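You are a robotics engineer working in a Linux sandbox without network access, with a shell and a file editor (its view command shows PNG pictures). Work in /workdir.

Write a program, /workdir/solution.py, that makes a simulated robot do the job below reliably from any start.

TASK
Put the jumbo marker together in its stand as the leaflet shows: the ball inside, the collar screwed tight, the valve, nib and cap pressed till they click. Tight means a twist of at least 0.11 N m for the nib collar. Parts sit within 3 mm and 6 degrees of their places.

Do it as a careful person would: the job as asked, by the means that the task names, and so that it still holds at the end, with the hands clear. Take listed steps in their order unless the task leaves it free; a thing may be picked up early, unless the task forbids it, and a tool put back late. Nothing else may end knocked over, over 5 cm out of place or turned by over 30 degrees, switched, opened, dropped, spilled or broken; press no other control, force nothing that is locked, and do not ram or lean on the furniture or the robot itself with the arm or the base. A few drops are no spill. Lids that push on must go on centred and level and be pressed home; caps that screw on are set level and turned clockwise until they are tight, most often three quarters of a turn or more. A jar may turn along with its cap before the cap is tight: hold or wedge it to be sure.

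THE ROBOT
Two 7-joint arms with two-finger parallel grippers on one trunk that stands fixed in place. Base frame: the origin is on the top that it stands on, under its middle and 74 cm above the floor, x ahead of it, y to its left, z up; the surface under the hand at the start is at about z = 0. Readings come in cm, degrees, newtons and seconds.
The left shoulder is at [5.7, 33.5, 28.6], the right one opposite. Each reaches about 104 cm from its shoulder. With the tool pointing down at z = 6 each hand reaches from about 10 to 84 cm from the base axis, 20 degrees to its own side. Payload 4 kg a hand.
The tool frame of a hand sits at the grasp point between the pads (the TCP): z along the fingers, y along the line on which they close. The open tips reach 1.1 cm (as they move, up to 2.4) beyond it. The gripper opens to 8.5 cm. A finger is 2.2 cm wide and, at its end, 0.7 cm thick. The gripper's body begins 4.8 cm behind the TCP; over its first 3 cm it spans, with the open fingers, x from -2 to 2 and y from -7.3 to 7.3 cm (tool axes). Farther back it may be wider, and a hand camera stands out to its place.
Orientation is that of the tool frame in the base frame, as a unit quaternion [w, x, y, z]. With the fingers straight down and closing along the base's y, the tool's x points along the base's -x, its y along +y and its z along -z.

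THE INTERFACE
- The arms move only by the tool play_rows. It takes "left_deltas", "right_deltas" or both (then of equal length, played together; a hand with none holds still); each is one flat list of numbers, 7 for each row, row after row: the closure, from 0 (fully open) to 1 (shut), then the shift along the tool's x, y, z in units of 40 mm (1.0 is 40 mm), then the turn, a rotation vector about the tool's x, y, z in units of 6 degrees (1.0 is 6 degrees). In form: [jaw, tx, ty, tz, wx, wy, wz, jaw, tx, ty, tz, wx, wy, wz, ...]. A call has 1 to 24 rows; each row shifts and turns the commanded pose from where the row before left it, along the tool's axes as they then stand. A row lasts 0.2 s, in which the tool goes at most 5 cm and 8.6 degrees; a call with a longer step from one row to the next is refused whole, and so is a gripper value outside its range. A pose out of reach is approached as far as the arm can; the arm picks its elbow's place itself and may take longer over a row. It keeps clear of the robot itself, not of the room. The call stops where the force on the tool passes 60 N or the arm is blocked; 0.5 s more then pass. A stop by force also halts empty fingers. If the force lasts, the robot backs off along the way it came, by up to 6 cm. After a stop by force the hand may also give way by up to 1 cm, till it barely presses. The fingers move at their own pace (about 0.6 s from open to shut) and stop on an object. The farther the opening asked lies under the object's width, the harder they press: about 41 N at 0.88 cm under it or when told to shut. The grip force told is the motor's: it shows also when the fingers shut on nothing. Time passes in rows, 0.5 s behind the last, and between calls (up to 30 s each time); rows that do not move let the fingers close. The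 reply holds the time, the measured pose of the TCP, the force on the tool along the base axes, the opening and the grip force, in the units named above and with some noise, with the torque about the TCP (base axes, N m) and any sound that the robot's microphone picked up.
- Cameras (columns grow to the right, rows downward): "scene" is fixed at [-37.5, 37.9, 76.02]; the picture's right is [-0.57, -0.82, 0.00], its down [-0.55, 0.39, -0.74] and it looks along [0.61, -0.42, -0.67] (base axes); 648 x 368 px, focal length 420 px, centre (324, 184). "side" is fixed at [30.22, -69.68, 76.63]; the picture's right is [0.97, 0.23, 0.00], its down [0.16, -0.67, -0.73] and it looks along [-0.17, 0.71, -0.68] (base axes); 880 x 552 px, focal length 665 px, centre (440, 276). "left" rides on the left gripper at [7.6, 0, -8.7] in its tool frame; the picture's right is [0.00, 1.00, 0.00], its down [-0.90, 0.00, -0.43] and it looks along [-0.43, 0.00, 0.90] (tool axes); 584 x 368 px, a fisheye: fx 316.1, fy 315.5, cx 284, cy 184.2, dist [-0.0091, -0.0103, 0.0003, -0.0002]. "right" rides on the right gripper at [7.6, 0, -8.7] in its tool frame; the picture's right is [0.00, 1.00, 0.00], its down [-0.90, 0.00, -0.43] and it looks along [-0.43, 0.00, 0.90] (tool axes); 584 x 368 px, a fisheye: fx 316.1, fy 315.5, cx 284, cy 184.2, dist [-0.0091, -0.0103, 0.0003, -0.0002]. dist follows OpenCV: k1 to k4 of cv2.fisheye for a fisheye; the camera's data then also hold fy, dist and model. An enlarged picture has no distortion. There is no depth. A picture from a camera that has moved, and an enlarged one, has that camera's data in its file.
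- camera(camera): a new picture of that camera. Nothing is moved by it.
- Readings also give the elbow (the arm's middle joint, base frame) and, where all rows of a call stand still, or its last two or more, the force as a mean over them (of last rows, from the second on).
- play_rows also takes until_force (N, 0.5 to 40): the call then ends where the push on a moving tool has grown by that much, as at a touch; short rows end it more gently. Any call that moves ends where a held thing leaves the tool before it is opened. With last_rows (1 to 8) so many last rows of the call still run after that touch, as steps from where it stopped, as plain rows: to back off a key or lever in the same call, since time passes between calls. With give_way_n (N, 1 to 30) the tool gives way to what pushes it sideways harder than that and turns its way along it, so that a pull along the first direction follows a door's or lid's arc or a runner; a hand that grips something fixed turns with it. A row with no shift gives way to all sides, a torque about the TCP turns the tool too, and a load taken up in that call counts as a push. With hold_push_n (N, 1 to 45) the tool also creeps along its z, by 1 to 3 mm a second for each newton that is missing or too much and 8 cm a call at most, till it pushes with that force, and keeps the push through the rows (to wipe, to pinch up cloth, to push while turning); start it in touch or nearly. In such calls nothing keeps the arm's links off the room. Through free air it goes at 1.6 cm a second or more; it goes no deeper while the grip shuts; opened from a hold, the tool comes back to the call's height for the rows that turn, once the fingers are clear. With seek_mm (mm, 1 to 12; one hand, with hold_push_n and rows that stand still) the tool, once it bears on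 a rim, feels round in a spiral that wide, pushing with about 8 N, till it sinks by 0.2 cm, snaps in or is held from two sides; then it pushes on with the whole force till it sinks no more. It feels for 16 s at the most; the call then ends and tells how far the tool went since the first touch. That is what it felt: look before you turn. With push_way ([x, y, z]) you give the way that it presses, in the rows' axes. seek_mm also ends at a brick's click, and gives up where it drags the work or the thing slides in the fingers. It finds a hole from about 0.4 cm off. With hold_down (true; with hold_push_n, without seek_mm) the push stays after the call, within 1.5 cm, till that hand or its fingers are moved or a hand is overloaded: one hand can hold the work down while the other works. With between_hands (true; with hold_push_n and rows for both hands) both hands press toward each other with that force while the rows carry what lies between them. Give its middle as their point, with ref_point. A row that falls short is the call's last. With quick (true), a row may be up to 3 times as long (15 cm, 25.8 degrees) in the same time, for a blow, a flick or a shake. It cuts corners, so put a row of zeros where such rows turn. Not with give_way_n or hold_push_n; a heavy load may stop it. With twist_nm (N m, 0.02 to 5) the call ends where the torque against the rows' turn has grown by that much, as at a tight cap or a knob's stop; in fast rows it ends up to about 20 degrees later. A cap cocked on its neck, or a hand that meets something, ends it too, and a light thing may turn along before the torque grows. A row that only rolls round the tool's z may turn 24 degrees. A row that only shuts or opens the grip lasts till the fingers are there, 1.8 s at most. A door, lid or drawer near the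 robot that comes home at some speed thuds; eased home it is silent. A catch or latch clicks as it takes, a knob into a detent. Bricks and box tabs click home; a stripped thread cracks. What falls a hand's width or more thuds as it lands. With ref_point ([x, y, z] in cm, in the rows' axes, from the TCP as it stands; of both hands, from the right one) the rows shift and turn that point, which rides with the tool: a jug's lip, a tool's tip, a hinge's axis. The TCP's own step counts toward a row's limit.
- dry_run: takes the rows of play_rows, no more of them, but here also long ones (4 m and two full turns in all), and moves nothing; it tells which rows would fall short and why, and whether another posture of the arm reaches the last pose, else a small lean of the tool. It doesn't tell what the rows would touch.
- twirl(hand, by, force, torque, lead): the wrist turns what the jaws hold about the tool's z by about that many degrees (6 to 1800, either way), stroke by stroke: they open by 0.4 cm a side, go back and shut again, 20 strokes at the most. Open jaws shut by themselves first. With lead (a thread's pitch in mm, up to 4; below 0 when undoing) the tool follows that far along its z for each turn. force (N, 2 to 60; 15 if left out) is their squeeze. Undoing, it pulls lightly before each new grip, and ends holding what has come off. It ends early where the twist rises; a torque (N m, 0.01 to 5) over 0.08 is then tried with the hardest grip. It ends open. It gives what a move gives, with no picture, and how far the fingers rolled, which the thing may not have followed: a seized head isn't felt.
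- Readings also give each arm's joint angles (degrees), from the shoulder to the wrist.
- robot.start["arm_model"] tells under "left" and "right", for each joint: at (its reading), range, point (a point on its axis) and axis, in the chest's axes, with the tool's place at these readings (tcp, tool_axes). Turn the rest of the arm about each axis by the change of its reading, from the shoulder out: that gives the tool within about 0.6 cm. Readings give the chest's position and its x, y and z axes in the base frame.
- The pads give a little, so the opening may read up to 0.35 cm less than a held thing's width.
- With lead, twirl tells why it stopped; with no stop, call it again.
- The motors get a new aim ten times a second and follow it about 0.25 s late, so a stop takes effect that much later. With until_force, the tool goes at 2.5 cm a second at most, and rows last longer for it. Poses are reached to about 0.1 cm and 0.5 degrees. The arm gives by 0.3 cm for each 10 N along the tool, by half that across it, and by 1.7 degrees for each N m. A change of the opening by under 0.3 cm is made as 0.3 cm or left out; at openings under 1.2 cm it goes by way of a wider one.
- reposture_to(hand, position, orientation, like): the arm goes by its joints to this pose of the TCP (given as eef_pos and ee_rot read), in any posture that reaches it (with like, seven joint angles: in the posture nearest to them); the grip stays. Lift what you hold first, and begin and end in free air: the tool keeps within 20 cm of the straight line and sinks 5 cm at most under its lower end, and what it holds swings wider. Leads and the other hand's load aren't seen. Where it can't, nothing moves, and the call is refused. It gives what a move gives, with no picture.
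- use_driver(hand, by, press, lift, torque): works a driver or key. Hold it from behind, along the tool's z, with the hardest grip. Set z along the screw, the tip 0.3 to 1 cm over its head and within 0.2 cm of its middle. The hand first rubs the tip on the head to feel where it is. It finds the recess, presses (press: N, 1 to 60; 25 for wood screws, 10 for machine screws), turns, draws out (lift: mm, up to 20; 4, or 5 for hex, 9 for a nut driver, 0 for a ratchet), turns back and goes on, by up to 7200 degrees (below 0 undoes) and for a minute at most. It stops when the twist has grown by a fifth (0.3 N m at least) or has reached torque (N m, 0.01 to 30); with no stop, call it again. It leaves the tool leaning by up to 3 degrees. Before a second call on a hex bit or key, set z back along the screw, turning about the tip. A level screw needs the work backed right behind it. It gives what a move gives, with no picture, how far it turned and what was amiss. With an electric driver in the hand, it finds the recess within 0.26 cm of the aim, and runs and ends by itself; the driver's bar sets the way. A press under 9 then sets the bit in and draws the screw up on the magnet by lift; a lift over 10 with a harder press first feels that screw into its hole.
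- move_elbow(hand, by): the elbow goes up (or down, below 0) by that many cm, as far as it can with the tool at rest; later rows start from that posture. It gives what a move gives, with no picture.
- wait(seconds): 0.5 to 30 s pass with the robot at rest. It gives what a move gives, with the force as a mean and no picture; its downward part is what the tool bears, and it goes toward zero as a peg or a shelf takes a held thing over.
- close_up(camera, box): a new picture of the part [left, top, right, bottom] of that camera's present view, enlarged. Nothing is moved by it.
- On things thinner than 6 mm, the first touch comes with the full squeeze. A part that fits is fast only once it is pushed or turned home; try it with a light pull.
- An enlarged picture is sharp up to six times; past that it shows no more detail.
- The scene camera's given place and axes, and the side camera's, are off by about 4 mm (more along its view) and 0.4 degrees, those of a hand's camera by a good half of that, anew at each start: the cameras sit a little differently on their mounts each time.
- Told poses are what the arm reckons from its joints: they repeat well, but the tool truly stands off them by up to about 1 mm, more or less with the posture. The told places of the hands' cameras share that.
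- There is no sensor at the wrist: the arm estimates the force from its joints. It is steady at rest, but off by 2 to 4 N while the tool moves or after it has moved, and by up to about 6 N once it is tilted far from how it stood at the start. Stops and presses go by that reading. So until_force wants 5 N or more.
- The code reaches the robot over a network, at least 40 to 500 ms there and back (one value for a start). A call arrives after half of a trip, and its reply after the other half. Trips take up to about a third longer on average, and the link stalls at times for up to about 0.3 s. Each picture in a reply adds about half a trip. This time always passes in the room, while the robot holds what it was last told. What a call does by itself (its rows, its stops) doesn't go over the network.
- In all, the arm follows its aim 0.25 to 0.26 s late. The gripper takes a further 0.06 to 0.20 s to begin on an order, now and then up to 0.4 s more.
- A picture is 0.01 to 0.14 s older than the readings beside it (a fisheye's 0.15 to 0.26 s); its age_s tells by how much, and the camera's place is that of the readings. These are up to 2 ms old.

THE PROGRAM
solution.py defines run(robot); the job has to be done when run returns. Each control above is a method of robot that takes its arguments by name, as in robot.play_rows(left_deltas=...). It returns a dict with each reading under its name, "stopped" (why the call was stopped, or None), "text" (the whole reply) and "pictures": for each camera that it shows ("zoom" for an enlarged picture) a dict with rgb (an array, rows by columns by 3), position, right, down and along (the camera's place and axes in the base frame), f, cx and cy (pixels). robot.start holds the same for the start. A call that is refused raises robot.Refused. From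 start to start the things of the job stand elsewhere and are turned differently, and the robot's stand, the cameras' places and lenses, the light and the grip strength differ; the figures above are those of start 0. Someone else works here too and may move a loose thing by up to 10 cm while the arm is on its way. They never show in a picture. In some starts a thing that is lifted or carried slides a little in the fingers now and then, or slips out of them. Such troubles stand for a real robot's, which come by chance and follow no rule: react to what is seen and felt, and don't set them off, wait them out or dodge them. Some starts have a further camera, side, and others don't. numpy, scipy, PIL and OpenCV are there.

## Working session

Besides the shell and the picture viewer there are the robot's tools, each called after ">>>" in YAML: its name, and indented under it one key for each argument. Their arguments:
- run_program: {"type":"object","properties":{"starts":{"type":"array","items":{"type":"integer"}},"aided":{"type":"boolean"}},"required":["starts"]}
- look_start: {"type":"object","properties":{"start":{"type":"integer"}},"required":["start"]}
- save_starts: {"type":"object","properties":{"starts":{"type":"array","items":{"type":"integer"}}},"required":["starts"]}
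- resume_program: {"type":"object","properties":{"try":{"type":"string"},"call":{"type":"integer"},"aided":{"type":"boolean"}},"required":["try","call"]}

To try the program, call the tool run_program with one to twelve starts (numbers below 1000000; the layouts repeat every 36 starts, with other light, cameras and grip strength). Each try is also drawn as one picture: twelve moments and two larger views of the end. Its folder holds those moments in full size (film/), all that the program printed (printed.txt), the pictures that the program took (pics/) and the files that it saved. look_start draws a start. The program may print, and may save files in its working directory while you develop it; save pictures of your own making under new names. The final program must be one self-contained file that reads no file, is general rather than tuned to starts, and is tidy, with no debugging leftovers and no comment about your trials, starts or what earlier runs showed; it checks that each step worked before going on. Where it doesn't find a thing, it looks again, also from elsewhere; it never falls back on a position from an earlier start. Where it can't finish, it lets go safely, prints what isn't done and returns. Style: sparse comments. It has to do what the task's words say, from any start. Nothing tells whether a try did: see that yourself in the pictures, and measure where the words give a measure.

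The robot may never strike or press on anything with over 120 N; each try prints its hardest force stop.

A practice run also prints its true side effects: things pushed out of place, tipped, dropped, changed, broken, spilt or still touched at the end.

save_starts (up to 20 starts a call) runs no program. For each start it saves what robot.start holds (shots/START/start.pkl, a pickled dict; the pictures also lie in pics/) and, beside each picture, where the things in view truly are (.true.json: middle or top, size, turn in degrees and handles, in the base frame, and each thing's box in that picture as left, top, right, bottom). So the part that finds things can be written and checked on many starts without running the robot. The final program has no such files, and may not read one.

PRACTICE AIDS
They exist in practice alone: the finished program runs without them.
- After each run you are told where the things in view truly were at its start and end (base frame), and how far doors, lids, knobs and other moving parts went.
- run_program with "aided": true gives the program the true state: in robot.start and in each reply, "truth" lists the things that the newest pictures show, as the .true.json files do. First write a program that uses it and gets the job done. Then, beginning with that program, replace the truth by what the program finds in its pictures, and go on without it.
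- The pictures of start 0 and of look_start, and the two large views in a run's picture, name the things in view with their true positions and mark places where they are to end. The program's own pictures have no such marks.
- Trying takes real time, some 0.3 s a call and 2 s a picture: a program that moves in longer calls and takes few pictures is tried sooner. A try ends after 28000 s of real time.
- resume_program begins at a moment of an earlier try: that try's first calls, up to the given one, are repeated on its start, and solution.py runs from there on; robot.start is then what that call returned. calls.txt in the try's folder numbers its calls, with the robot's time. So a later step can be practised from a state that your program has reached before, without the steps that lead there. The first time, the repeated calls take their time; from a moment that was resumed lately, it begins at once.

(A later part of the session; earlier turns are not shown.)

```bash
cd /workdir && ls && wc -l src/*.py && cat src/kin.py
```

```text
pics
runs
shots
solution.py
src
start0
tools
   63 src/base0.py
  181 src/cell.py
   45 src/dbg.py
   97 src/dev.py
   21 src/e1.py
   14 src/e2.py
   17 src/e3.py
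    9 src/e4.py
  286 src/kin.py
   67 src/plan.py
  261 src/vis.py
   87 src/x0.py
   27 src/x1.py
   12 src/x1_collar.py
 1187 total
"""Puts the jumbo marker together: ball, valve, collar, nib, cap. Lengths in cm."""
import math

import cv2
import numpy as np
from scipy.spatial.transform import Rotation

UP = np.array([0.0, 0.0, 1.0])
HANDS = ("left", "right")
OTHER = {"left": "right", "right": "left"}
FULL_GAP = 8.53
LENS = np.array([7.6, 0.0, -8.7])
LENS_WAY = np.array([-0.43, 0.0, 0.903])


class Trouble(Exception):
    pass


# ---------------------------------------------------------------- geometry

def unit(v):
    v = np.asarray(v, float)
    return v / np.linalg.norm(v, axis=-1, keepdims=True)


def heading(azimuth, elevation=0.0):
    a, e = math.radians(azimuth), math.radians(elevation)
    return np.array([math.cos(a) * math.cos(e), math.sin(a) * math.cos(e), math.sin(e)])


def azimuth_of(v):
    return math.degrees(math.atan2(v[1], v[0]))


def angle_between(a, b):
    return math.degrees(math.acos(np.clip(unit(a) @ unit(b), -1, 1)))


def spin(axis, degrees):
    return Rotation.from_rotvec(unit(axis) * math.radians(degrees)).as_matrix()


def swing(a, b):
    """The shortest rotation that takes direction a to direction b."""
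    n = np.cross(a, b)
    return spin(n, angle_between(a, b)) if np.linalg.norm(n) > 1e-9 else np.eye(3)


def frame(z, x=None):
    z = unit(z)
    x = np.eye(3)[np.argmin(abs(z))] if x is None else np.asarray(x, float)
    x = unit(x - z * (x @ z))
    return np.column_stack([x, np.cross(z, x), z])


def flat(v):
    return np.array([v[0], v[1], 0.0])


def turns(axis, angles):
    k = np.cross(np.eye(3), axis)
    return np.eye(3) + np.sin(angles)[:, None, None] * k + (1 - np.cos(angles))[:, None, None] * (k @ k)


def wrap(a):
    return (a + np.pi) % (2 * np.pi) - np.pi


# ---------------------------------------------------------------- the robot's shape

def tip_reach(gap):
    return float(np.interp(gap, [0, 3, 5, 7, 8.5], [2.4, 2.38, 2.15, 1.7, 1.1]))


def hand_spheres(gap):
    """Rows of x, y, z, radius in the tool frame; the first PAD_SPHERES are the pads."""
    g, tip = gap / 2, tip_reach(gap)
    knuckle = np.interp(gap, [0, 3, 8.5], [5.5, 5.9, 6.4]), np.interp(gap, [0, 3, 8.5], [-6.3, -7.1, -8.9])
    s = [(x, k * (g + 0.35), tip - 0.35, 0.36) for k in (-1, 1) for x in (-0.75, 0, 0.75)]
    s += [(x, k * (g + 0.68), tip - z, 0.7) for k in (-1, 1) for x in (-0.45, 0.45) for z in (1.25, 2.2, 3.1)]
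    for k in (-1, 1):
        s += [(x, k * (g + y), tip - z, 0.95) for x in (-0.55, 0.55) for y, z in ((0.8, 4.4), (2.4, 5.0))]
        s += [(0, k * (knuckle[0] * t + (g + 2.4) * (1 - t)), knuckle[1] * t + (tip - 5) * (1 - t), 1.45)
              for t in (0.35, 0.7, 1)]
        s += [(0, k * (g / 2 + 1.1), -5.6, 2.0), (0, k * 2.2, -7.8, 2.4), (-4.3, k * 0.6, -9.4, 1.7),
              (5.5, k * 2.7, -15.2, 2.3)]
    s += [(0, 0, z, 4.1) for z in (-12.5, -16, -19.5, -23)]
    s += [(-4.3, 0, -11.2, 2.0), (8.0, 0, -9.9, 2.1), (5.0, 0, -11.5, 1.2), (5.5, 0, -15.2, 2.3)]
    return np.array(s, float)


PAD_SPHERES = 18


class Arm:
    """Kinematics from the robot's arm model. Joint angles in radians, many postures at once."""

    def __init__(self, model, chest):
        self.limits = np.radians(model["range"])
        self.axes, self.points = unit(model["axis"]), np.array(model["point"]) + chest
        self.tcp, self.tool = np.array(model["tcp"]) + chest, np.array(model["tool_axes"]).T
        self.tool = Rotation.from_matrix(self.tool).as_matrix()
        p, r, points, axes = self.forward(-np.radians(model["at"])[None])
        self.tcp, self.tool, self.points, self.axes = p[0], r[0], points[0], axes[0]
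        self.signs = np.sign([a[1] if i % 2 else a[2] for i, a in enumerate(self.axes)])
        self.foot = flat(self.points[0])
        self.shoulder = self.foot + UP * self.points[1, 2]
        self.upper, self.fore, self.hand = np.diff([*self.points[[1, 3, 5], 2], self.tcp[2]])

    def forward(self, q):
        r, t = np.tile(np.eye(3), (len(q), 1, 1)), np.zeros((len(q), 3))
        points, axes = np.empty((len(q), 7, 3)), np.empty((len(q), 7, 3))
        for i in range(7):
            points[:, i], axes[:, i] = r @ self.points[i] + t, r @ self.axes[i]
            r = r @ turns(self.axes[i], q[:, i])
            t = points[:, i] - r @ self.points[i]
        return r @ self.tcp + t, r @ self.tool, points, axes

    def refine(self, q, p, r, steps=4):
        for step in range(steps + 1):
            at, rot, points, axes = self.forward(q)
            miss = np.hstack([p - at, 30 * Rotation.from_matrix(r @ rot.transpose(0, 2, 1)).as_rotvec()])
            if step == steps:
                return q, np.linalg.norm(miss, axis=1) < 0.1
            jac = np.concatenate([np.cross(axes, at[:, None] - points), 30 * axes], 2)
            q = q + (jac @ np.linalg.solve(jac.transpose(0, 2, 1) @ jac + 0.05 * np.eye(6), miss[..., None]))[..., 0]

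    def postures(self, p, r):
        """Postures that reach a pose, all round the elbow's circle."""
        line = p - r[:, 2] * self.hand - self.shoulder
        d = np.linalg.norm(line)
        bend = (d * d - self.upper ** 2 - self.fore ** 2) / (2 * self.upper * self.fore)
        if not math.cos(self.limits[3, 1]) < bend < 0.97:
            return np.empty((0, 7))
        along = (d * d + self.upper ** 2 - self.fore ** 2) / (2 * d)
        ring, swivel = frame(line, UP + [1e-3, 0, 0]), np.radians(np.arange(-84, 85, 12))[:, None]
        out = np.cos(swivel) * ring[:, 0] + np.sin(swivel) * ring[:, 1]
        upper = unit(along * ring[:, 2] + math.sqrt(self.upper ** 2 - along ** 2) * out)
        hinge = unit(np.cross(upper, line))
        first = np.stack([np.cross(hinge, upper), hinge, upper], 2)
        last = (first @ spin([0, 1, 0], math.degrees(math.acos(bend)))).transpose(0, 2, 1) @ r @ self.tool.T

        def both_ways(m):
            a = np.stack([np.arctan2(m[:, 1, 2], m[:, 0, 2]), np.arccos(np.clip(m[:, 2, 2], -1, 1)),
                          np.arctan2(m[:, 2, 1], -m[:, 2, 0])], 1)
            return a, a * [1, -1, 1] + [np.pi, 0, np.pi]

        elbow = np.full((len(swivel), 1), math.acos(bend))
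        q = np.vstack([np.hstack([a, elbow, b]) for a in both_ways(first) for b in both_ways(last)])
        q = wrap(q * self.signs)
        q = q[self.slack(q) > 0]
        if len(q):
            q, reached = self.refine(q, p, r, 3)
            q = q[reached]
        return q

    def slack(self, q):
        """Degrees left to the nearest joint limit."""
        return np.degrees(np.minimum(q - self.limits[:, 0], self.limits[:, 1] - q).min(1))

    def spheres(self, q, tool_spheres):
        p, r, points, _ = self.forward(q)
        joints = points[:, [1, 3, 5]]
        links = [(0, 0.25, 5.3), (0, 0.42, 5.0), (0, 0.6, 5.0), (0, 0.8, 5.6), (1, 0, 7.0), (1, 0.25, 5.5),
                 (1, 0.45, 4.5), (1, 0.65, 4.2), (1, 0.82, 4.8), (1, 1, 5.8)]
        arm = np.stack([joints[:, i] * (1 - t) + joints[:, i + 1] * t for i, t, _ in links], 1)
        hand = p[:, None] + tool_spheres[:, :3] @ r.transpose(0, 2, 1)
        return arm, np.array([link[2] for link in links]), hand


class Obstacles:
    """Boxes, capsules and cylinders to keep clear of."""

    def __init__(self, *others):
        self.boxes = [b for o in others for b in o.boxes]
        self.capsules = [c for o in others for c in o.capsules]
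        self.cylinders = [c for o in others for c in o.cylinders]

    def box(self, centre, axes, half, margin=0.0):
        self.boxes.append((np.asarray(centre, float), axes, np.asarray(half, float), margin))

    def capsule(self, a, b, radius):
        self.capsules.append((np.asarray(a, float), np.asarray(b, float) - a + 1e-6, radius))

    def cylinder(self, a, b, radius):
        self.cylinders.append(((a + b) / 2, unit(b - a), np.linalg.norm(b - a) / 2, radius))

    def distance(self, points):
        shape, points = points.shape[:-1], points.reshape(-1, 3)
        best = np.full(len(points), 1e3)
        for centre, axes, half, margin in self.boxes:
            d = abs((points - centre) @ axes) - half
            out = np.maximum(d, 0)
            inside = np.minimum(np.maximum(np.maximum(d[:, 0], d[:, 1]), d[:, 2]), 0)
            best = np.minimum(best, np.sqrt(np.einsum("ij,ij->i", out, out)) + inside - margin)
        for a, way, radius in self.capsules:
            d = points - a
            d = d - np.clip(d @ way / (way @ way), 0, 1)[:, None] * way
            best = np.minimum(best, np.sqrt(np.einsum("ij,ij->i", d, d)) - radius)
        for middle, axis, half, radius in self.cylinders:
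            d = points - middle
            along = d @ axis
            side, end = np.sqrt(abs(np.einsum("ij,ij->i", d, d) - along ** 2)) - radius, abs(along) - half
            best = np.minimum(best, np.hypot(np.maximum(side, 0), np.maximum(end, 0)) + np.minimum(np.maximum(side, end), 0))
        return best.reshape(shape)

    def clearance(self, centres, radii):
        return (self.distance(centres) - radii).min(-1)


class Space:
    """Where one arm may go, with a given hand shape, among given obstacles."""

    def __init__(self, arm, obstacles, tool_spheres):
        self.arm, self.obstacles, self.tool_spheres = arm, obstacles, tool_spheres
        self.column = Obstacles()
        self.column.capsule(arm.foot, arm.shoulder, 5.2)
        self.column.capsule(arm.shoulder, arm.shoulder, 7.4)

    def hand_clearance(self, p, r):
        hand = p[..., None, :] + self.tool_spheres[:, :3] @ np.swapaxes(r, -1, -2)
        return Obstacles(self.obstacles, self.column).clearance(hand, self.tool_spheres[:, 3])

    def arm_clearance(self, q):
        links, radii, hand = self.arm.spheres(q, self.tool_spheres)
        big = self.tool_spheres[:, 3] > 1.6
        own = np.linalg.norm(hand[:, big, None] - links[:, None, :4], axis=-1)
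        own = (own - self.tool_spheres[big, 3, None] - radii[:4]).min((1, 2))
        return np.minimum.reduce([self.obstacles.clearance(links, radii) - 1.0, own,
                                  self.column.clearance(links[:, 5:], radii[5:])])

    def clearance(self, q):
        return np.minimum(self.arm_clearance(q), self.hand_clearance(*self.arm.forward(q)[:2]))

    def postures(self, p, r, slack=4.0):
        """The clear postures for a pose, and how awkward each is."""
        q = self.arm.postures(p, r)
        if not len(q):
            return q, np.empty(0)
        room, spare = self.arm_clearance(q), self.arm.slack(q)
        cost = np.maximum(0, 6 - room) * 0.5 + np.maximum(0, 20 - spare) * 0.1 + abs(q[:, 0]) * 0.4
        cost += np.maximum(0, 0.3 - abs(q[:, 5])) * 6 + (q[:, 5] < 0) * 1.0 + abs(q[:, 2]) * 0.3
        good = (room > 0.3) & (spare > slack)
        return q[good], cost[good]

    def route(self, start, goal, rng, tries=400):
        """Postures to pass through so that straight moves of the joints stay clear; None if there are none."""
        ends = self.clearance(np.array([start, goal])) - 0.15
        lever = np.array([1, 1, 0.8, 0.9, 0.5, 0.5, 0.2])

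        def free(a, b):
            q = np.linspace(a, b, int(abs((b - a) * lever).sum() / 0.035) + 2)
            need = np.minimum.reduce([np.full(len(q), 2.0)] + [
                end + 3.0 * np.linalg.norm((q - at) * lever, axis=1) for end, at in zip(ends, (start, goal))])
            for some in (slice(None, None, 7), slice(None)):
                if (self.clearance(q[some]) < need[some]).any():
                    return False
            return True

        if free(start, goal):
            return [goal]
        low = np.maximum(np.minimum(start, goal) - 0.9, self.arm.limits[:, 0] + 0.1)
        high = np.minimum(np.maximum(start, goal) + 0.9, self.arm.limits[:, 1] - 0.1)
        trees = [[start]], [[goal]]

        def nearest(tree, q):
            return min(tree, key=lambda branch: np.linalg.norm((branch[-1] - q) * lever))

        for k in range(tries):
            mine, theirs = trees[k % 2], trees[1 - k % 2]
            q = rng.uniform(low, high)
            branch = nearest(mine, q)
            q = branch[-1] + (q - branch[-1]) * min(1, rng.uniform(0.2, 0.9) / np.linalg.norm((q - branch[-1]) * lever))
            if not free(branch[-1], q):
                continue
            mine.append(branch + [q])
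            rest = nearest(theirs, q)
            if free(q, rest[-1]):
                path = (mine[-1] + rest[::-1])[::1 - 2 * (k % 2)]
                short, i = [], 0
                while i < len(path) - 1:
                    i = next(j for j in range(len(path) - 1, i, -1) if j == i + 1 or free(path[i], path[j]))
                    short.append(path[i])
                return short
        return None
```

```bash
cd /workdir && cat src/vis.py
```

```text
# ---------------------------------------------------------------- pictures

class View:
    """A picture with its camera; hidden marks what fingers cover."""

    def __init__(self, picture, offset=np.zeros(3)):
        self.rgb = picture["rgb"]
        self.axes = np.column_stack([picture["right"], picture["down"], picture["along"]])
        self.axes = Rotation.from_matrix(self.axes).as_matrix()
        self.at = picture["position"] + self.axes @ offset
        self.focal = np.array([picture["f"], picture.get("fy", picture["f"])])
        self.centre = np.array([picture["cx"], picture["cy"]]) - 0.5
        self.bend = picture["dist"] if picture.get("model") == "fisheye" else None
        self.size = np.array(self.rgb.shape[1::-1])
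        self.hidden = np.zeros(self.rgb.shape[:2], np.uint8)
        self.keys = {}

    def project(self, points):
        p = (np.asarray(points, float) - self.at) @ self.axes
        if self.bend is None:
            return p[..., :2] / np.maximum(p[..., 2:], 0.5) * self.focal + self.centre
        r = np.linalg.norm(p[..., :2], axis=-1, keepdims=True) + 1e-9
        t = np.arctan2(r, p[..., 2:])
        t = t * (1 + sum(k * np.minimum(t, 1.4) ** (2 * i + 2) for i, k in enumerate(self.bend)))
        return p[..., :2] / r * t * self.focal + self.centre

    def scale(self, point):
        """Pixels to a cm at this point."""
        across = frame(point - self.at)[:, :2].T * 0.1
        return math.sqrt(abs(np.linalg.det(self.project(point + across) - self.project(point)))) * 10

    def hide(self, pieces, grow=0.0):
        for piece in pieces:
            piece = piece[(piece - self.at) @ self.axes[:, 2] > 1]
            if len(piece) > 2:
                hull = cv2.convexHull(np.int32(np.clip(self.project(piece), -9000, 9000)))
                cv2.fillConvexPoly(self.hidden, hull, 1)
                if grow:
                    cv2.polylines(self.hidden, [hull], True, 1, int(2 * grow * self.scale(piece.mean(0))) + 1)

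    def key(self, name):
        """An image that is high where the colour is of this kind; a clear edge is a step of about 1."""
        if name not in self.keys:
            r, g, b = cv2.split(cv2.GaussianBlur(np.float32(self.rgb), (0, 0), 0.8))
            total = r + g + b + 30
            self.keys[name] = {"orange": lambda: (2 * r - g - b) / total * 4.5,
                               "blue": lambda: (b - r) / total * 6,
                               "dark": lambda: -np.log(np.maximum(r, g) + 15) * 2.8,
                               "white": lambda: np.log(np.minimum(g, b) + 15) * 4.5,
                               "wood": lambda: (r - b) / total * 6}[name]()
        return self.keys[name]

    def sample(self, name, pixels):
        """The key at these pixels, nan where it cannot be seen."""
        grid = np.float32(pixels.reshape(len(pixels), -1, 2))
        value = cv2.remap(self.key(name), grid, None, cv2.INTER_LINEAR, borderMode=cv2.BORDER_REPLICATE)
        value[cv2.remap(self.hidden, grid, None, cv2.INTER_NEAREST, borderValue=1) > 0] = np.nan
        return value.reshape(pixels.shape[:-1])


class Shape:
    """A thing made of convex pieces, round about its z."""

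    def __init__(self, name, colour, *profiles):
        self.name, self.colour, self.profiles = name, colour, profiles
        t = np.linspace(0, 2 * np.pi, 40, endpoint=False)
        self.pieces = [np.vstack([np.stack([r * np.cos(t), r * np.sin(t), h + 0 * t], 1) for h, r in profile])
                       for profile in profiles]
        self.length, self.radius = np.vstack(profiles).max(0)

    def placed(self, foot, axis):
        return [foot + piece @ frame(axis).T for piece in self.pieces]


VALVE = Shape("valve", "orange", [(0, 0.585), (0.2, 0.772), (2.2, 0.772)], [(2.2, 1.015), (2.4, 1.015)],
              [(2.4, 0.597), (3.34, 0.597), (3.4, 0.54)])
COLLAR = Shape("collar", "dark", [(0, 1.335), (0.045, 1.38), (1.64, 1.38), (1.7, 1.315)],
               [(1.7, 1.082), (3.63, 1.082), (4.0, 0.957)])
NIB = Shape("nib", "white", [(0, 0.495), (0.105, 0.595), (3.0, 0.595), (3.3, 0.52), (3.52, 0.33), (3.6, 0.05)])
CAP = Shape("cap", "blue", [(0, 1.37), (0.035, 1.402), (4.7, 1.402), (4.92, 1.24)])
BARREL = Shape("barrel", "white", [(0, 1.31), (5.12, 1.31), (5.27, 1.265)], [(5.27, 1.05), (6.31, 1.05), (6.5, 0.985)])


def outline(view, pieces, spacing):
    """Points on the outline of convex pieces, and the outward normals there in the picture."""
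    pixels = [view.project(piece) for piece in pieces]
    hulls = [cv2.convexHull(np.float32(u), returnPoints=False)[:, 0] for u in pixels]
    found = []
    for i, (piece, u, hull) in enumerate(zip(pieces, pixels, hulls)):
        after = np.roll(hull, -1)
        edge = u[after] - u[hull]
        length = np.linalg.norm(edge, axis=1) + 1e-9
        run = np.cumsum(length)
        at = np.arange(spacing / 2, run[-1], spacing)
        k = np.searchsorted(run, at)
        t = (1 - (run[k] - at) / length[k])[:, None]
        points = piece[hull[k]] * (1 - t) + piece[after[k]] * t
        normals = edge[k, ::-1] * [1, -1] / length[k, None]
        beyond, keep = view.project(points) + normals * 1.5, np.ones(len(k), bool)
        for j, (v, other) in enumerate(zip(pixels, hulls)):
            if j != i:
                side = (v[np.roll(other, -1)] - v[other])[:, ::-1] * [1, -1]
                keep &= (beyond @ side.T > (v[other] * side).sum(1)).any(1)
        found.append((points[keep], normals[keep]))
    return np.vstack([f[0] for f in found]), np.vstack([f[1] for f in found])


def edges(view, colour, pixels, normals, reach):
    """How far along each normal the key falls most steeply, and by how much."""
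    steps = np.arange(-int(reach) - 4, int(reach) + 5)
    line = pixels[:, None] + steps[:, None] * normals[:, None]
    profile = np.mean([view.sample(colour, line + k * normals[:, None, ::-1] * [1, -1]) for k in (-1.2, 0, 1.2)], 0)
    fall = np.nan_to_num(profile[:, :-4] + profile[:, 1:-3] - profile[:, 3:-1] - profile[:, 4:]) * 0.6
    steps = steps[2:-2]
    peak = (fall[:, 1:-1] >= fall[:, :-2]) & (fall[:, 1:-1] >= fall[:, 2:])
    liking = np.sqrt(np.maximum(fall[:, 1:-1], 0)) * peak * np.exp(-0.5 * (steps[1:-1] / reach) ** 2)
    k, rows = liking.argmax(1) + 1, np.arange(len(pixels))
    before, top, after = fall[rows, k - 1], fall[rows, k], fall[rows, k + 1]
    shift = steps[k] + np.clip(0.5 * (before - after) / (before - 2 * top + after - 1e-9), -1, 1)
    seen = np.isfinite(profile[:, len(steps) // 2:len(steps) // 2 + 5]).all(1)
    return shift, np.clip(top, 0, 1) * (liking.max(1) > 0) * seen, seen


class Pose:
    """Where a round thing is: the middle of its lower end, and the way to its upper end."""

    def __init__(self, foot, axis, score=0.0):
        self.foot, self.axis, self.score = np.asarray(foot, float), unit(axis), score

    def at(self, height):
        return self.foot + self.axis * height

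    def moved(self, p, r):
        return Pose(p + r @ self.foot, r @ self.axis, self.score)

    def seen_from(self, p, r):
        return Pose(r.T @ (self.foot - p), r.T @ self.axis, self.score)


def lattice(first, second, reach, step=0.1):
    grid = np.arange(-reach, reach + step / 2, step)
    return (grid[:, None, None] * first + grid[:, None] * second).reshape(-1, 3)


def search(views, shape, poses, shifts):
    """Each pose with the shift that puts its outline best on the pictures; the best come first."""
    found = []
    for pose in poses:
        middle, score = pose.at(shape.length / 2), 0
        for view in views:
            scale = view.scale(middle)
            points, normals = outline(view, shape.placed(pose.foot, pose.axis), 0.2 * scale)
            pixels = view.project(points) + (view.project(middle + shifts) - view.project(middle))[:, None]
            side = normals * max(0.13 * scale, 1.5)
            step = view.sample(shape.colour, pixels - side) - view.sample(shape.colour, pixels + side)
            score += np.nan_to_num(np.clip(step, -0.5, 1)).sum(1) / (np.isfinite(step).sum(1) + 0.15 * len(points))
        found.append(Pose(pose.foot + shifts[score.argmax()], pose.axis, score.max() / len(views)))
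    return sorted(found, key=lambda pose: -pose.score)


def fit(views, shape, pose, stiffness, reaches=(0.3, 0.2, 0.12, 0.08, 0.05, 0.05)):
    """Refines a pose on the outlines. stiffness(pose) gives rows on (shift, turn) and what they should come to."""
    for reach in reaches:
        middle, normal, target, hits = pose.at(shape.length / 2), np.eye(6) * 1e-3, np.zeros(6), []
        for view in views:
            scale = view.scale(middle)
            points, normals = outline(view, shape.placed(pose.foot, pose.axis), max(2.0, 0.05 * scale))
            pixels = view.project(points)
            span = max(2.5, reach * scale)
            shift, weight, seen = edges(view, shape.colour, pixels, normals, span)
            grad = np.stack([((view.project(points + 0.01 * e) - pixels) * normals).sum(1) for e in np.eye(3)], 1) * 100
            rows = np.hstack([grad, np.cross(points - middle, grad)]) / scale
            weight = weight / (1 + (shift / (0.4 * span)) ** 2) ** 2 / max(0.06, 3 / scale) ** 2
            normal += rows.T @ (rows * weight[:, None])
            target += rows.T @ (shift / scale * weight)
            hits.append(((abs(shift) < max(1.0, 0.025 * scale)) & (weight > 0)).sum() / (seen.sum() + 5))
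        rows, wanted = stiffness(pose)
        step = np.linalg.solve(normal + rows.T @ rows, target + rows.T @ wanted)
        turn = Rotation.from_rotvec(step[3:]).as_matrix()
        pose = Pose(middle + step[:3] + turn @ (pose.foot - middle), turn @ pose.axis, min(hits))
    return pose


def tied(shape, anchor, ways, give, lean):
    """Springs that hold a pose near an anchor: give (cm) along the columns of ways, lean (degrees) about them."""
    def stiffness(pose):
        rows = np.kron(np.eye(2), ways.T) / np.concatenate([give, np.radians(lean)])[:, None]
        miss = anchor.at(shape.length / 2) - pose.at(shape.length / 2)
        return rows, rows @ np.concatenate([miss, np.cross(pose.axis, anchor.axis)])
    return stiffness


def block_of(xs, ys, zs):
    return np.array([(x, y, z) for x in xs for y in ys for z in zs], float)


def finger_pieces(gap):
    """The gripper as convex pieces in the tool frame."""
    g, tip = gap / 2, tip_reach(gap)
    pieces = [block_of((-2, 2), (-4.2, 4.2), (-4.8, -10)), block_of((-3.8, 3.8), (-3.8, 3.8), (-10, -30))]
    for k in (-1, 1):
        pieces += [block_of((-1.1, 1.1), (k * g, k * (g + 0.72)), (tip, tip - 3.75)),
                   block_of((-0.75, 0.75), (k * (g + 0.7), k * (g + 1.38)), (tip - 0.6, tip - 4.2)),
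                   np.vstack([block_of((-1.5, 1.5), (k * g, k * (g + 1.5)), (tip - 3.75,)),
                              block_of((-1.5, 1.5), (k * (g + 3.1),), (tip - 4.5,)),
                              block_of((-2, 2), (k * 0.5, k * 7.2), (-7, -9.5))])]
    return pieces


def mount_error(view, p, r, gap):
    """How far a hand's camera sits off its told place, in its own axes, by the light strips on the open fingers."""
    g, tip = gap / 2, tip_reach(gap)
    marks = [((1.1, k * (g + y), tip - z), (0, k * out, 0)) for k in (-1, 1)
             for y, out, first in ((0.18, -1, 0.5), (0.72, 1, 1.2)) for z in np.linspace(first, 3.5, 14)]
    marks += [((1.1, k * (g + y), tip - 3.75), (0, 0, -1)) for k in (-1, 1) for y in np.linspace(0.28, 0.62, 8)]
    points, outward = p + np.array([m[0] for m in marks]) @ r.T, np.array([m[1] for m in marks]) @ r.T
    pixels = view.project(points)
    normals = unit(view.project(points + 0.01 * np.cross(outward, r[:, 0])) - pixels)[:, ::-1] * [1, -1]
    normals *= np.sign(((view.project(points + 0.01 * outward) - pixels) * normals).sum(1))[:, None]
    grid = np.arange(-0.77, 0.78, 0.07)
    shifts = block_of(grid, grid, grid)
    tried = view.project(points + shifts[:, None])
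    step = view.sample("white", tried - 2 * normals) - view.sample("white", tried + 2 * normals)
    score = np.nan_to_num(np.clip(step, -1, 1.5)).mean(1)
    shift = shifts[score.argmax()]
    for _ in range(5):
        pixels = view.project(points + shift)
        miss, weight, _ = edges(view, "white", pixels, normals, 2.5)
        rows = np.stack([((view.project(points + shift + 0.01 * e) - pixels) * normals).sum(1) for e in np.eye(3)], 1) * 100
        weight = weight / (1 + miss ** 2)
        shift = shift + np.linalg.solve(rows.T @ (rows * weight[:, None]) + np.eye(3), rows.T @ (miss * weight))
    return -shift @ view.axes if score.max() > 1.0 else np.zeros(3)


def rim_marks(corners, sign):
    """Points along a chain of corners, each with the level way from it to the side where wood is."""
    marks = []
    for a, b in zip(np.array(corners[:-1], float), np.array(corners[1:], float)):
        count = int(np.linalg.norm(b - a) / 1.5) + 1
        marks += [(a + (b - a) * (k + 0.5) / count, sign * unit(np.cross(b - a, UP))) for k in range(count)]
    return np.array(marks)


def placement(views, marks, guess, spans, step):
    """The x, y and yaw near a guess at which marks lie best on the edges of wood, and how well."""
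    best, spans = np.array(guess, float), np.array(spans, float)
    while True:
        steps = np.array([step, step, step * 2.5])
        tried = best + block_of(*(np.arange(-n, n + 1) for n in np.ceil(spans / steps))) * steps
        rotations, score, seen = turns(UP, np.radians(tried[:, 2])), 0, 0.15 * len(marks)
        points = marks[:, 0] @ rotations.transpose(0, 2, 1) + (tried * [1, 1, 0])[:, None]
        side = marks[:, 1] @ rotations.transpose(0, 2, 1) * max(0.75 * step, 0.3)
        for view in views:
            rise = view.sample("wood", view.project(points + side)) - view.sample("wood", view.project(points - side))
            score, seen = score + np.nan_to_num(np.clip(rise, -0.3, 0.8)).sum(1) / 0.8, seen + np.isfinite(rise).sum(1)
        score = score / np.maximum(seen, 0.6 * len(marks))
        best, spans, step = tried[score.argmax()], steps * 1.5, step * 0.4
        if step < 0.06:
            return best, score.max()
```

```bash
cd /workdir && cat src/cell.py src/plan.py src/dbg.py
```

```text
# ---------------------------------------------------------------- the robot in its room

BOARD_TOP, BLOCK_TOP, MOUTH = 1.2, 2.4, 13.0
SLABS = ((np.array([4.0, 0, 0]), (12.0, 24.0), BOARD_TOP), (np.array([2.0, 15.0, 0]), (7.5, 2.2), BLOCK_TOP))
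SLAB_MARKS = np.vstack([rim_marks([middle + (i * half[0], j * half[1], top)
                                   for i, j in ((-1, -1), (1, -1), (1, 1), (-1, 1), (-1, -1))], sign)
                        for (middle, half, top), sign in zip(SLABS, (1, -1))])
LEAFLET_LEAN, LEAFLET_HALF = 36.07, (21.0, 16.4)
LEAFLET_MARKS = rim_marks([(7.1, 21, 9.7), (0, 21, 0), (0, -21, 0), (7.1, -21, 9.7)], 1)


class Room:
    """The furniture round the board. Its frame has the stand's usual place at the origin and x toward the window."""

    def __init__(self, views, earlier=None):
        start = ((earlier.board, (2, 2, 4), 0.7) if earlier else ((25, 0, 5), (22, 32, 80), 2.2))
        self.board, self.score = placement(views, SLAB_MARKS, *start)
        self.origin, self.axes = flat(self.board), spin(UP, self.board[2])
        self.leaflet, self.leaflet_score = placement(
            views, LEAFLET_MARKS, [*self.place([23, 0, 0])[:2], self.board[2]], (15, 15, 14), 1.2)

    def place(self, local):
        return self.origin + np.asarray(local, float) @ self.axes.T

    def local(self, point):
        return (point - self.origin) @ self.axes

    def ground(self, points):
        at = self.local(points)
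        height = np.zeros(at.shape[:-1])
        for middle, half, top in SLABS:
            height = np.where((abs(at - middle)[..., :2] < half).all(-1), top, height)
        return height

    def surfaces(self):
        found = Obstacles()
        found.box([0, 0, -10], np.eye(3), [300, 300, 10])
        for middle, half, top in SLABS:
            found.box(self.place(middle), self.axes, [*half, top])
        return found

    def furniture(self):
        found = Obstacles()
        found.box(self.place([63, 0, 0]), self.axes, [20, 300, 300])
        found.box(self.place([35, -104, 0]), self.axes, [19, 50, 31], 1.5)
        found.box(self.place([35, -104, 0]), self.axes, [12, 48, 44], 1.5)
        found.box(self.place([0, 135, 0]), self.axes, [100, 50, 50])
        seen = self.leaflet_score > 0.4
        foot, yaw = (flat(self.leaflet), self.leaflet[2]) if seen else (self.place([18, 0, 0]), self.board[2])
        axes = spin(UP, yaw) @ spin([0, 1, 0], LEAFLET_LEAN)
        found.box(foot + axes @ [3, 0, LEAFLET_HALF[1]], axes, [3, LEAFLET_HALF[0] + 12 * (not seen), LEAFLET_HALF[1]], 1.0)
        return found


def mast():
    found = Obstacles()
    found.capsule([-1.4, 0, 10], [-15.7, 0, 72], 3.2)
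    found.capsule([-14, 0, 84], [-11, 0, 84], 10)
    found.capsule([0, 0, 0], [0, 0, 4], 5.4)
    found.box([-1.5, 0, 8.8], np.eye(3), [9, 3, 1.5], 0.7)
    return found


class Cell:
    """The robot's calls, with what is known of its state."""

    def __init__(self, robot):
        self.robot, self.reading, self.heard = robot, robot.start, ""
        chest = np.array(robot.start["chest position"])
        self.arms = {h: Arm(robot.start["arm_model"][h], chest) for h in HANDS}
        self.aim = {h: self.pose(h) for h in HANDS}
        self.closure = {h: 0.0 for h in HANDS}
        self.lens = {h: robot.start["pictures"][h] for h in HANDS}
        self.offset = {h: mount_error(View(self.lens[h]), *self.pose(h), self.gap(h)) for h in HANDS}
        self.rng = np.random.default_rng(0)

    def pose(self, hand):
        w, x, y, z = self.reading[hand + "_ee_rot"]
        return np.array(self.reading[hand + "_eef_pos"]), Rotation.from_quat([x, y, z, w]).as_matrix()

    def joints(self, hand):
        return np.radians(self.reading[hand + "_joint angles"])

    def gap(self, hand):
        return self.reading[hand + "_finger_gap"]

    def force(self, hand):
        return np.array(self.reading[hand + "_contact_force"])

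    def call(self, name, **arguments):
        self.reading = getattr(self.robot, name)(**arguments)
        return self.reading["stopped"]

    def play(self, hand, rows, **options):
        for i in range(0, len(rows), 24):
            self.closure[hand] = rows[i][0]
            stopped = self.call("play_rows", **{hand + "_deltas": [float(v) for v in np.ravel(rows[i:i + 24])]}, **options)
            if stopped:
                return stopped

    def shift(self, hand, p, r=None, step=2.0, still=0, **options):
        """Moves the tool straight to a pose; tells why it was stopped, if it was."""
        p0, r0 = self.aim[hand]
        r = r0 if r is None else r
        turn = Rotation.from_matrix(r0.T @ r).as_rotvec()
        n = max(1, math.ceil(np.linalg.norm(p - p0) / step), math.ceil(math.degrees(np.linalg.norm(turn)) / 5))
        rows = [[self.closure[hand], *((p - p0) @ r0 @ Rotation.from_rotvec(turn * i / n).as_matrix() / n / 4),
                 *(np.degrees(turn) / n / 6)] for i in range(n)]
        stopped = self.play(hand, rows + [[self.closure[hand]] + [0] * 6] * still, **options)
        self.aim[hand] = self.pose(hand) if stopped else (np.array(p, float), r)
        return stopped

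    def grip(self, hand, gap):
        self.play(hand, [[float(np.clip(1 - gap / FULL_GAP, 0, 1))] + [0] * 6])
        return self.gap(hand)

    def hop(self, hand, goal):
        """Goes to a posture close by; a hop that is refused is halved, and in the end made by rows."""
        start = self.joints(hand)
        p, r = (v[0] for v in self.arms[hand].forward(goal[None])[:2])
        x, y, z, w = Rotation.from_matrix(r).as_quat().tolist()
        try:
            stopped = self.call("reposture_to", hand=hand, position=p.tolist(), orientation=[w, x, y, z],
                                like=np.degrees(goal).tolist())
        except self.robot.Refused:
            if math.degrees(abs(goal - start).max()) < 12:
                return not self.shift(hand, p, r)
            return self.hop(hand, (start + goal) / 2) and self.hop(hand, goal)
        self.aim[hand] = self.pose(hand) if stopped else (p, r)
        return not stopped

    def follow(self, hand, postures):
        for goal in postures:
            start = self.joints(hand)
            hops = math.ceil(math.degrees(abs((goal - start) * [1, 1, 1, 1, 0.8, 0.8, 0.4]).max()) / 40)
            if not all(self.hop(hand, q) for q in np.linspace(start, goal, hops + 1)[1:]):
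                return False
        return True

    def body(self, hand, q=None):
        """An arm as an obstacle to the other."""
        arm, found = self.arms[hand], Obstacles()
        p, r, points, _ = (v[0] for v in arm.forward((self.joints(hand) if q is None else q)[None]))
        found.capsule(points[1], points[3], 6.8)
        found.capsule(points[3], points[5], 6.3)
        found.capsule(points[5], p - r[:, 2] * 13, 5.0)
        found.box(p + r @ [0, 0, -7.5], r, [2, 7, 4], 1.0)
        found.box(p + r @ [0, 0, -0.5], r, [1.1, 1.4 + self.gap(hand) / 2, 3], 1.0)
        found.box(p + r @ [2, 0, -12.3], r, [7.6, 4.0, 4], 1.0)
        return found

    def column(self, hand):
        arm, found = self.arms[hand], Obstacles()
        found.capsule(arm.foot, arm.shoulder, 5.2)
        found.capsule(arm.shoulder, arm.shoulder, 7.4)
        return found

    def fingers(self, hand):
        p, r = self.pose(hand)
        return [p + piece @ r.T for piece in finger_pieces(self.gap(hand))]

    def view(self, hand, picture):
        view = View(picture, self.offset[hand])
        for h in HANDS:
            view.hide(self.fingers(h), 0.06 if h == hand else 0.25)
        return view

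    def look(self, hand):
        return self.view(hand, self.robot.camera(camera=hand)["pictures"][hand])

    def close_up(self, hand, point, radius):
        p, r = self.pose(hand)
        along = r @ unit(LENS_WAY)
        whole = View({**self.lens[hand], "position": p + r @ LENS, "right": r[:, 1], "along": along,
                      "down": np.cross(along, r[:, 1])}, self.offset[hand])
        half = radius * whole.scale(point)
        middle = np.clip(whole.project(point), 12, whole.size - 12)
        box = [*np.maximum(middle - half, 0), *np.minimum(middle + half, whole.size)]
        return self.view(hand, self.robot.close_up(camera=hand, box=[int(v) for v in box])["pictures"]["zoom"])


# ---------------------------------------------------------------- grips and viewpoints

class Part:
    """How a part is held and where it goes. Heights on the part count from its lower end."""

    def __init__(self, shape, rest, width, piece, lowest, entry, placed, seat):
        self.shape, self.name, self.rest = shape, shape.name, rest
        self.width, self.piece, self.lowest = width, piece, lowest
        self.entry, self.placed, self.seat = entry, placed, seat

    def spheres(self, pose):
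        found = []
        for profile in self.shape.profiles:
            (low, _), (high, _), radius = profile[0], profile[-1], max(r for _, r in profile)
            inset = min(0.6 * radius, (high - low) / 2)
            found += [(*pose.at(h), radius) for h in np.linspace(low + inset, high - inset, int((high - low) / radius) + 1)]
        return np.array(found)

    def obstacle(self, pose):
        found = Obstacles()
        for profile in self.shape.profiles:
            found.cylinder(pose.at(profile[0][0]), pose.at(profile[-1][0]), max(r for _, r in profile))
        return found


PARTS = (Part(VALVE, 6.6, 1.19, (2.4, 3.35), 2.53, MOUTH, 10.95, 10.8),
         Part(COLLAR, -8.6, 2.16, (1.7, 3.65), 1.85, 14.2, 12.3, 11.9),
         Part(NIB, 0.0, 1.19, (0.1, 3.0), 1.6, 15.9, 14.5, 14.2),
         Part(CAP, 0.0, 2.8, (0.0, 4.7), 1.6, 17.8, 13.8, 13.6))


def grips(part, pose):
    """Tool poses with the pads on the part's sides: cost, pitch toward its lower end, place, axes."""
    found, along = [], np.arange(*part.piece, 0.05)
    down = frame(pose.axis, -UP + [1e-3, 0, 0])[:, 0]
    for roll in range(-180, 180, 20) if abs(pose.axis[2]) > 0.6 else (0, -6, 6, -12, 12, -20, 20, -30, 30):
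        inward = spin(pose.axis, roll) @ down
        for pitch in (0, -10, 10, -20, 20, 30, 40, 50, 60, 75, 90):
            c, s = math.cos(math.radians(pitch)), math.sin(math.radians(pitch))
            z, x = c * inward - s * pose.axis, c * pose.axis + s * inward
            if z[2] > -0.45:
                continue
            for depth in (0.0, 0.15, 0.3, 0.45, 0.6, 0.8, 1.0, 1.25, 1.6):
                for higher in (0.0, 0.5, 1.0):
                    h = part.lowest + higher + 1.1 * c + max(depth * s, 0) + max(-s, 0) * 0.8
                    inside = np.minimum(1.1 - abs((along - h) * c), depth + (along - h) * s)
                    hold = np.clip((inside - 0.1) / 0.4, 0, 1).sum() * 0.05
                    if hold > 0.35:
                        cost = 1.2 / hold + abs(roll) * 0.04 * (1 - abs(pose.axis[2])) + 2.5 * (1 + z[2]) + 0.3 * higher
                        p = pose.at(h) + z * (depth - tip_reach(part.width))
                        found += [(cost - 0.3 * min(depth, 1) + 0.3 * (k < 0), pitch, p, frame(z, k * x)) for k in (1, -1)]
    return found


def upright(held, azimuth, foot):
    """The tool pose, coming from that azimuth, at which a held part stands on foot."""
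    across = [0, 0, 1] if abs(held.axis[2]) < 0.9 else [1, 0, 0]
    r = spin(UP, azimuth) @ frame(UP, [-1, 0, 0]) @ frame(held.axis, across).T
    return foot - r @ held.foot, r


def viewpoint(target, way, distance, back, lift=12.0):
    """The tool pose whose camera looks along way at a target, seen lift degrees off the middle, away from the fingers."""
    r = frame(way, back) @ frame(spin([0, 1, 0], lift) @ unit(LENS_WAY), [1, 0, 0]).T
    return target - unit(way) * distance - r @ LENS, r


# ================= dev only
import pickle, time
np.set_printoptions(precision=2,suppress=True,linewidth=170)
TRUTH={}; LOG=[]
NAMES={'valve':'pump valve','collar':'nib collar','nib':'felt nib','cap':'jumbo cap','ball':'mixing ball','barrel':'marker barrel'}
def say(*a): print(*[round(float(x),2) if isinstance(x,(float,np.floating)) else x for x in a],flush=True)
class Spy:
    def __init__(s,robot):
        s.r=robot; s.start=robot.start; s.Refused=robot.Refused; s.n=0; s.note(robot.start); s.loud=True
    def note(s,r):
        for t in r.get('truth',[]) or []: TRUTH[t['name']]=t
    def __getattr__(s,name):
        def f(**k):
            s.n+=1
            try: r=getattr(s.r,name)(**k)
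            except s.Refused as e:
                say('#%d'%s.n,name,'REFUSED',e,k if name!='play_rows' else ''); raise
            s.note(r)
            if 'time_s' in r:
                h=k.get('hand') or ('left' if 'left_deltas' in k else 'right')
                ex=[l for l in r['text'].split('\n') if not l.startswith(('left_','right_','time_s','chest','left joints','right joints'))]
                if (s.loud and name!='reposture_to') or ex:
                    say('#%d'%s.n,name[:6],h[0],'t',r['time_s'],r[h+'_eef_pos'],'F',r[h+'_contact_force'],'M',r[h+'_moment'],'gap',r[h+'_finger_gap'],r[h+'_grip_force'],{a:b for a,b in k.items() if 'deltas' not in a and name!='reposture_to'} or '',ex or '')
            return r
        return f
def snap(name,view,items):
    im=view.rgb.copy(); im[view.hidden>0]=im[view.hidden>0]*0.8+np.array([0,25,0])
    for shape,pose in items:
        P,N=outline(view,shape.placed(pose.foot,pose.axis),7)
        for u in view.project(P): cv2.circle(im,(int(u[0]*8),int(u[1]*8)),8,(255,0,0),-1,cv2.LINE_AA,3)
    LOG.append(name); cv2.imwrite('v%03d_%s.png'%(len(LOG),name),im[...,::-1])
def true_room():
    b,L=TRUTH['marker barrel'],TRUTH['jumbo marker leaflet']
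    return Room(b['centre'],b['yaw']+90,L['centre'],L['yaw']+90)
def tru(n):
    t=TRUTH[NAMES[n]]; return n,t['centre'],'tilt',t['tilt'],'yaw',t['yaw']
def resumed(robot,start):
    if 'arm_model' in robot.start and 'left' in robot.start.get('pictures',{}) and robot.start['time_s']==0: return
    first=pickle.load(open('/workdir/shots/%d/start.pkl'%start,'rb'))
    import glob,json
    for f in glob.glob('/workdir/shots/%d/pics/*.true.json'%start):
        for t in json.load(open(f))['things']: TRUTH[t['name']]=t
    return first
```

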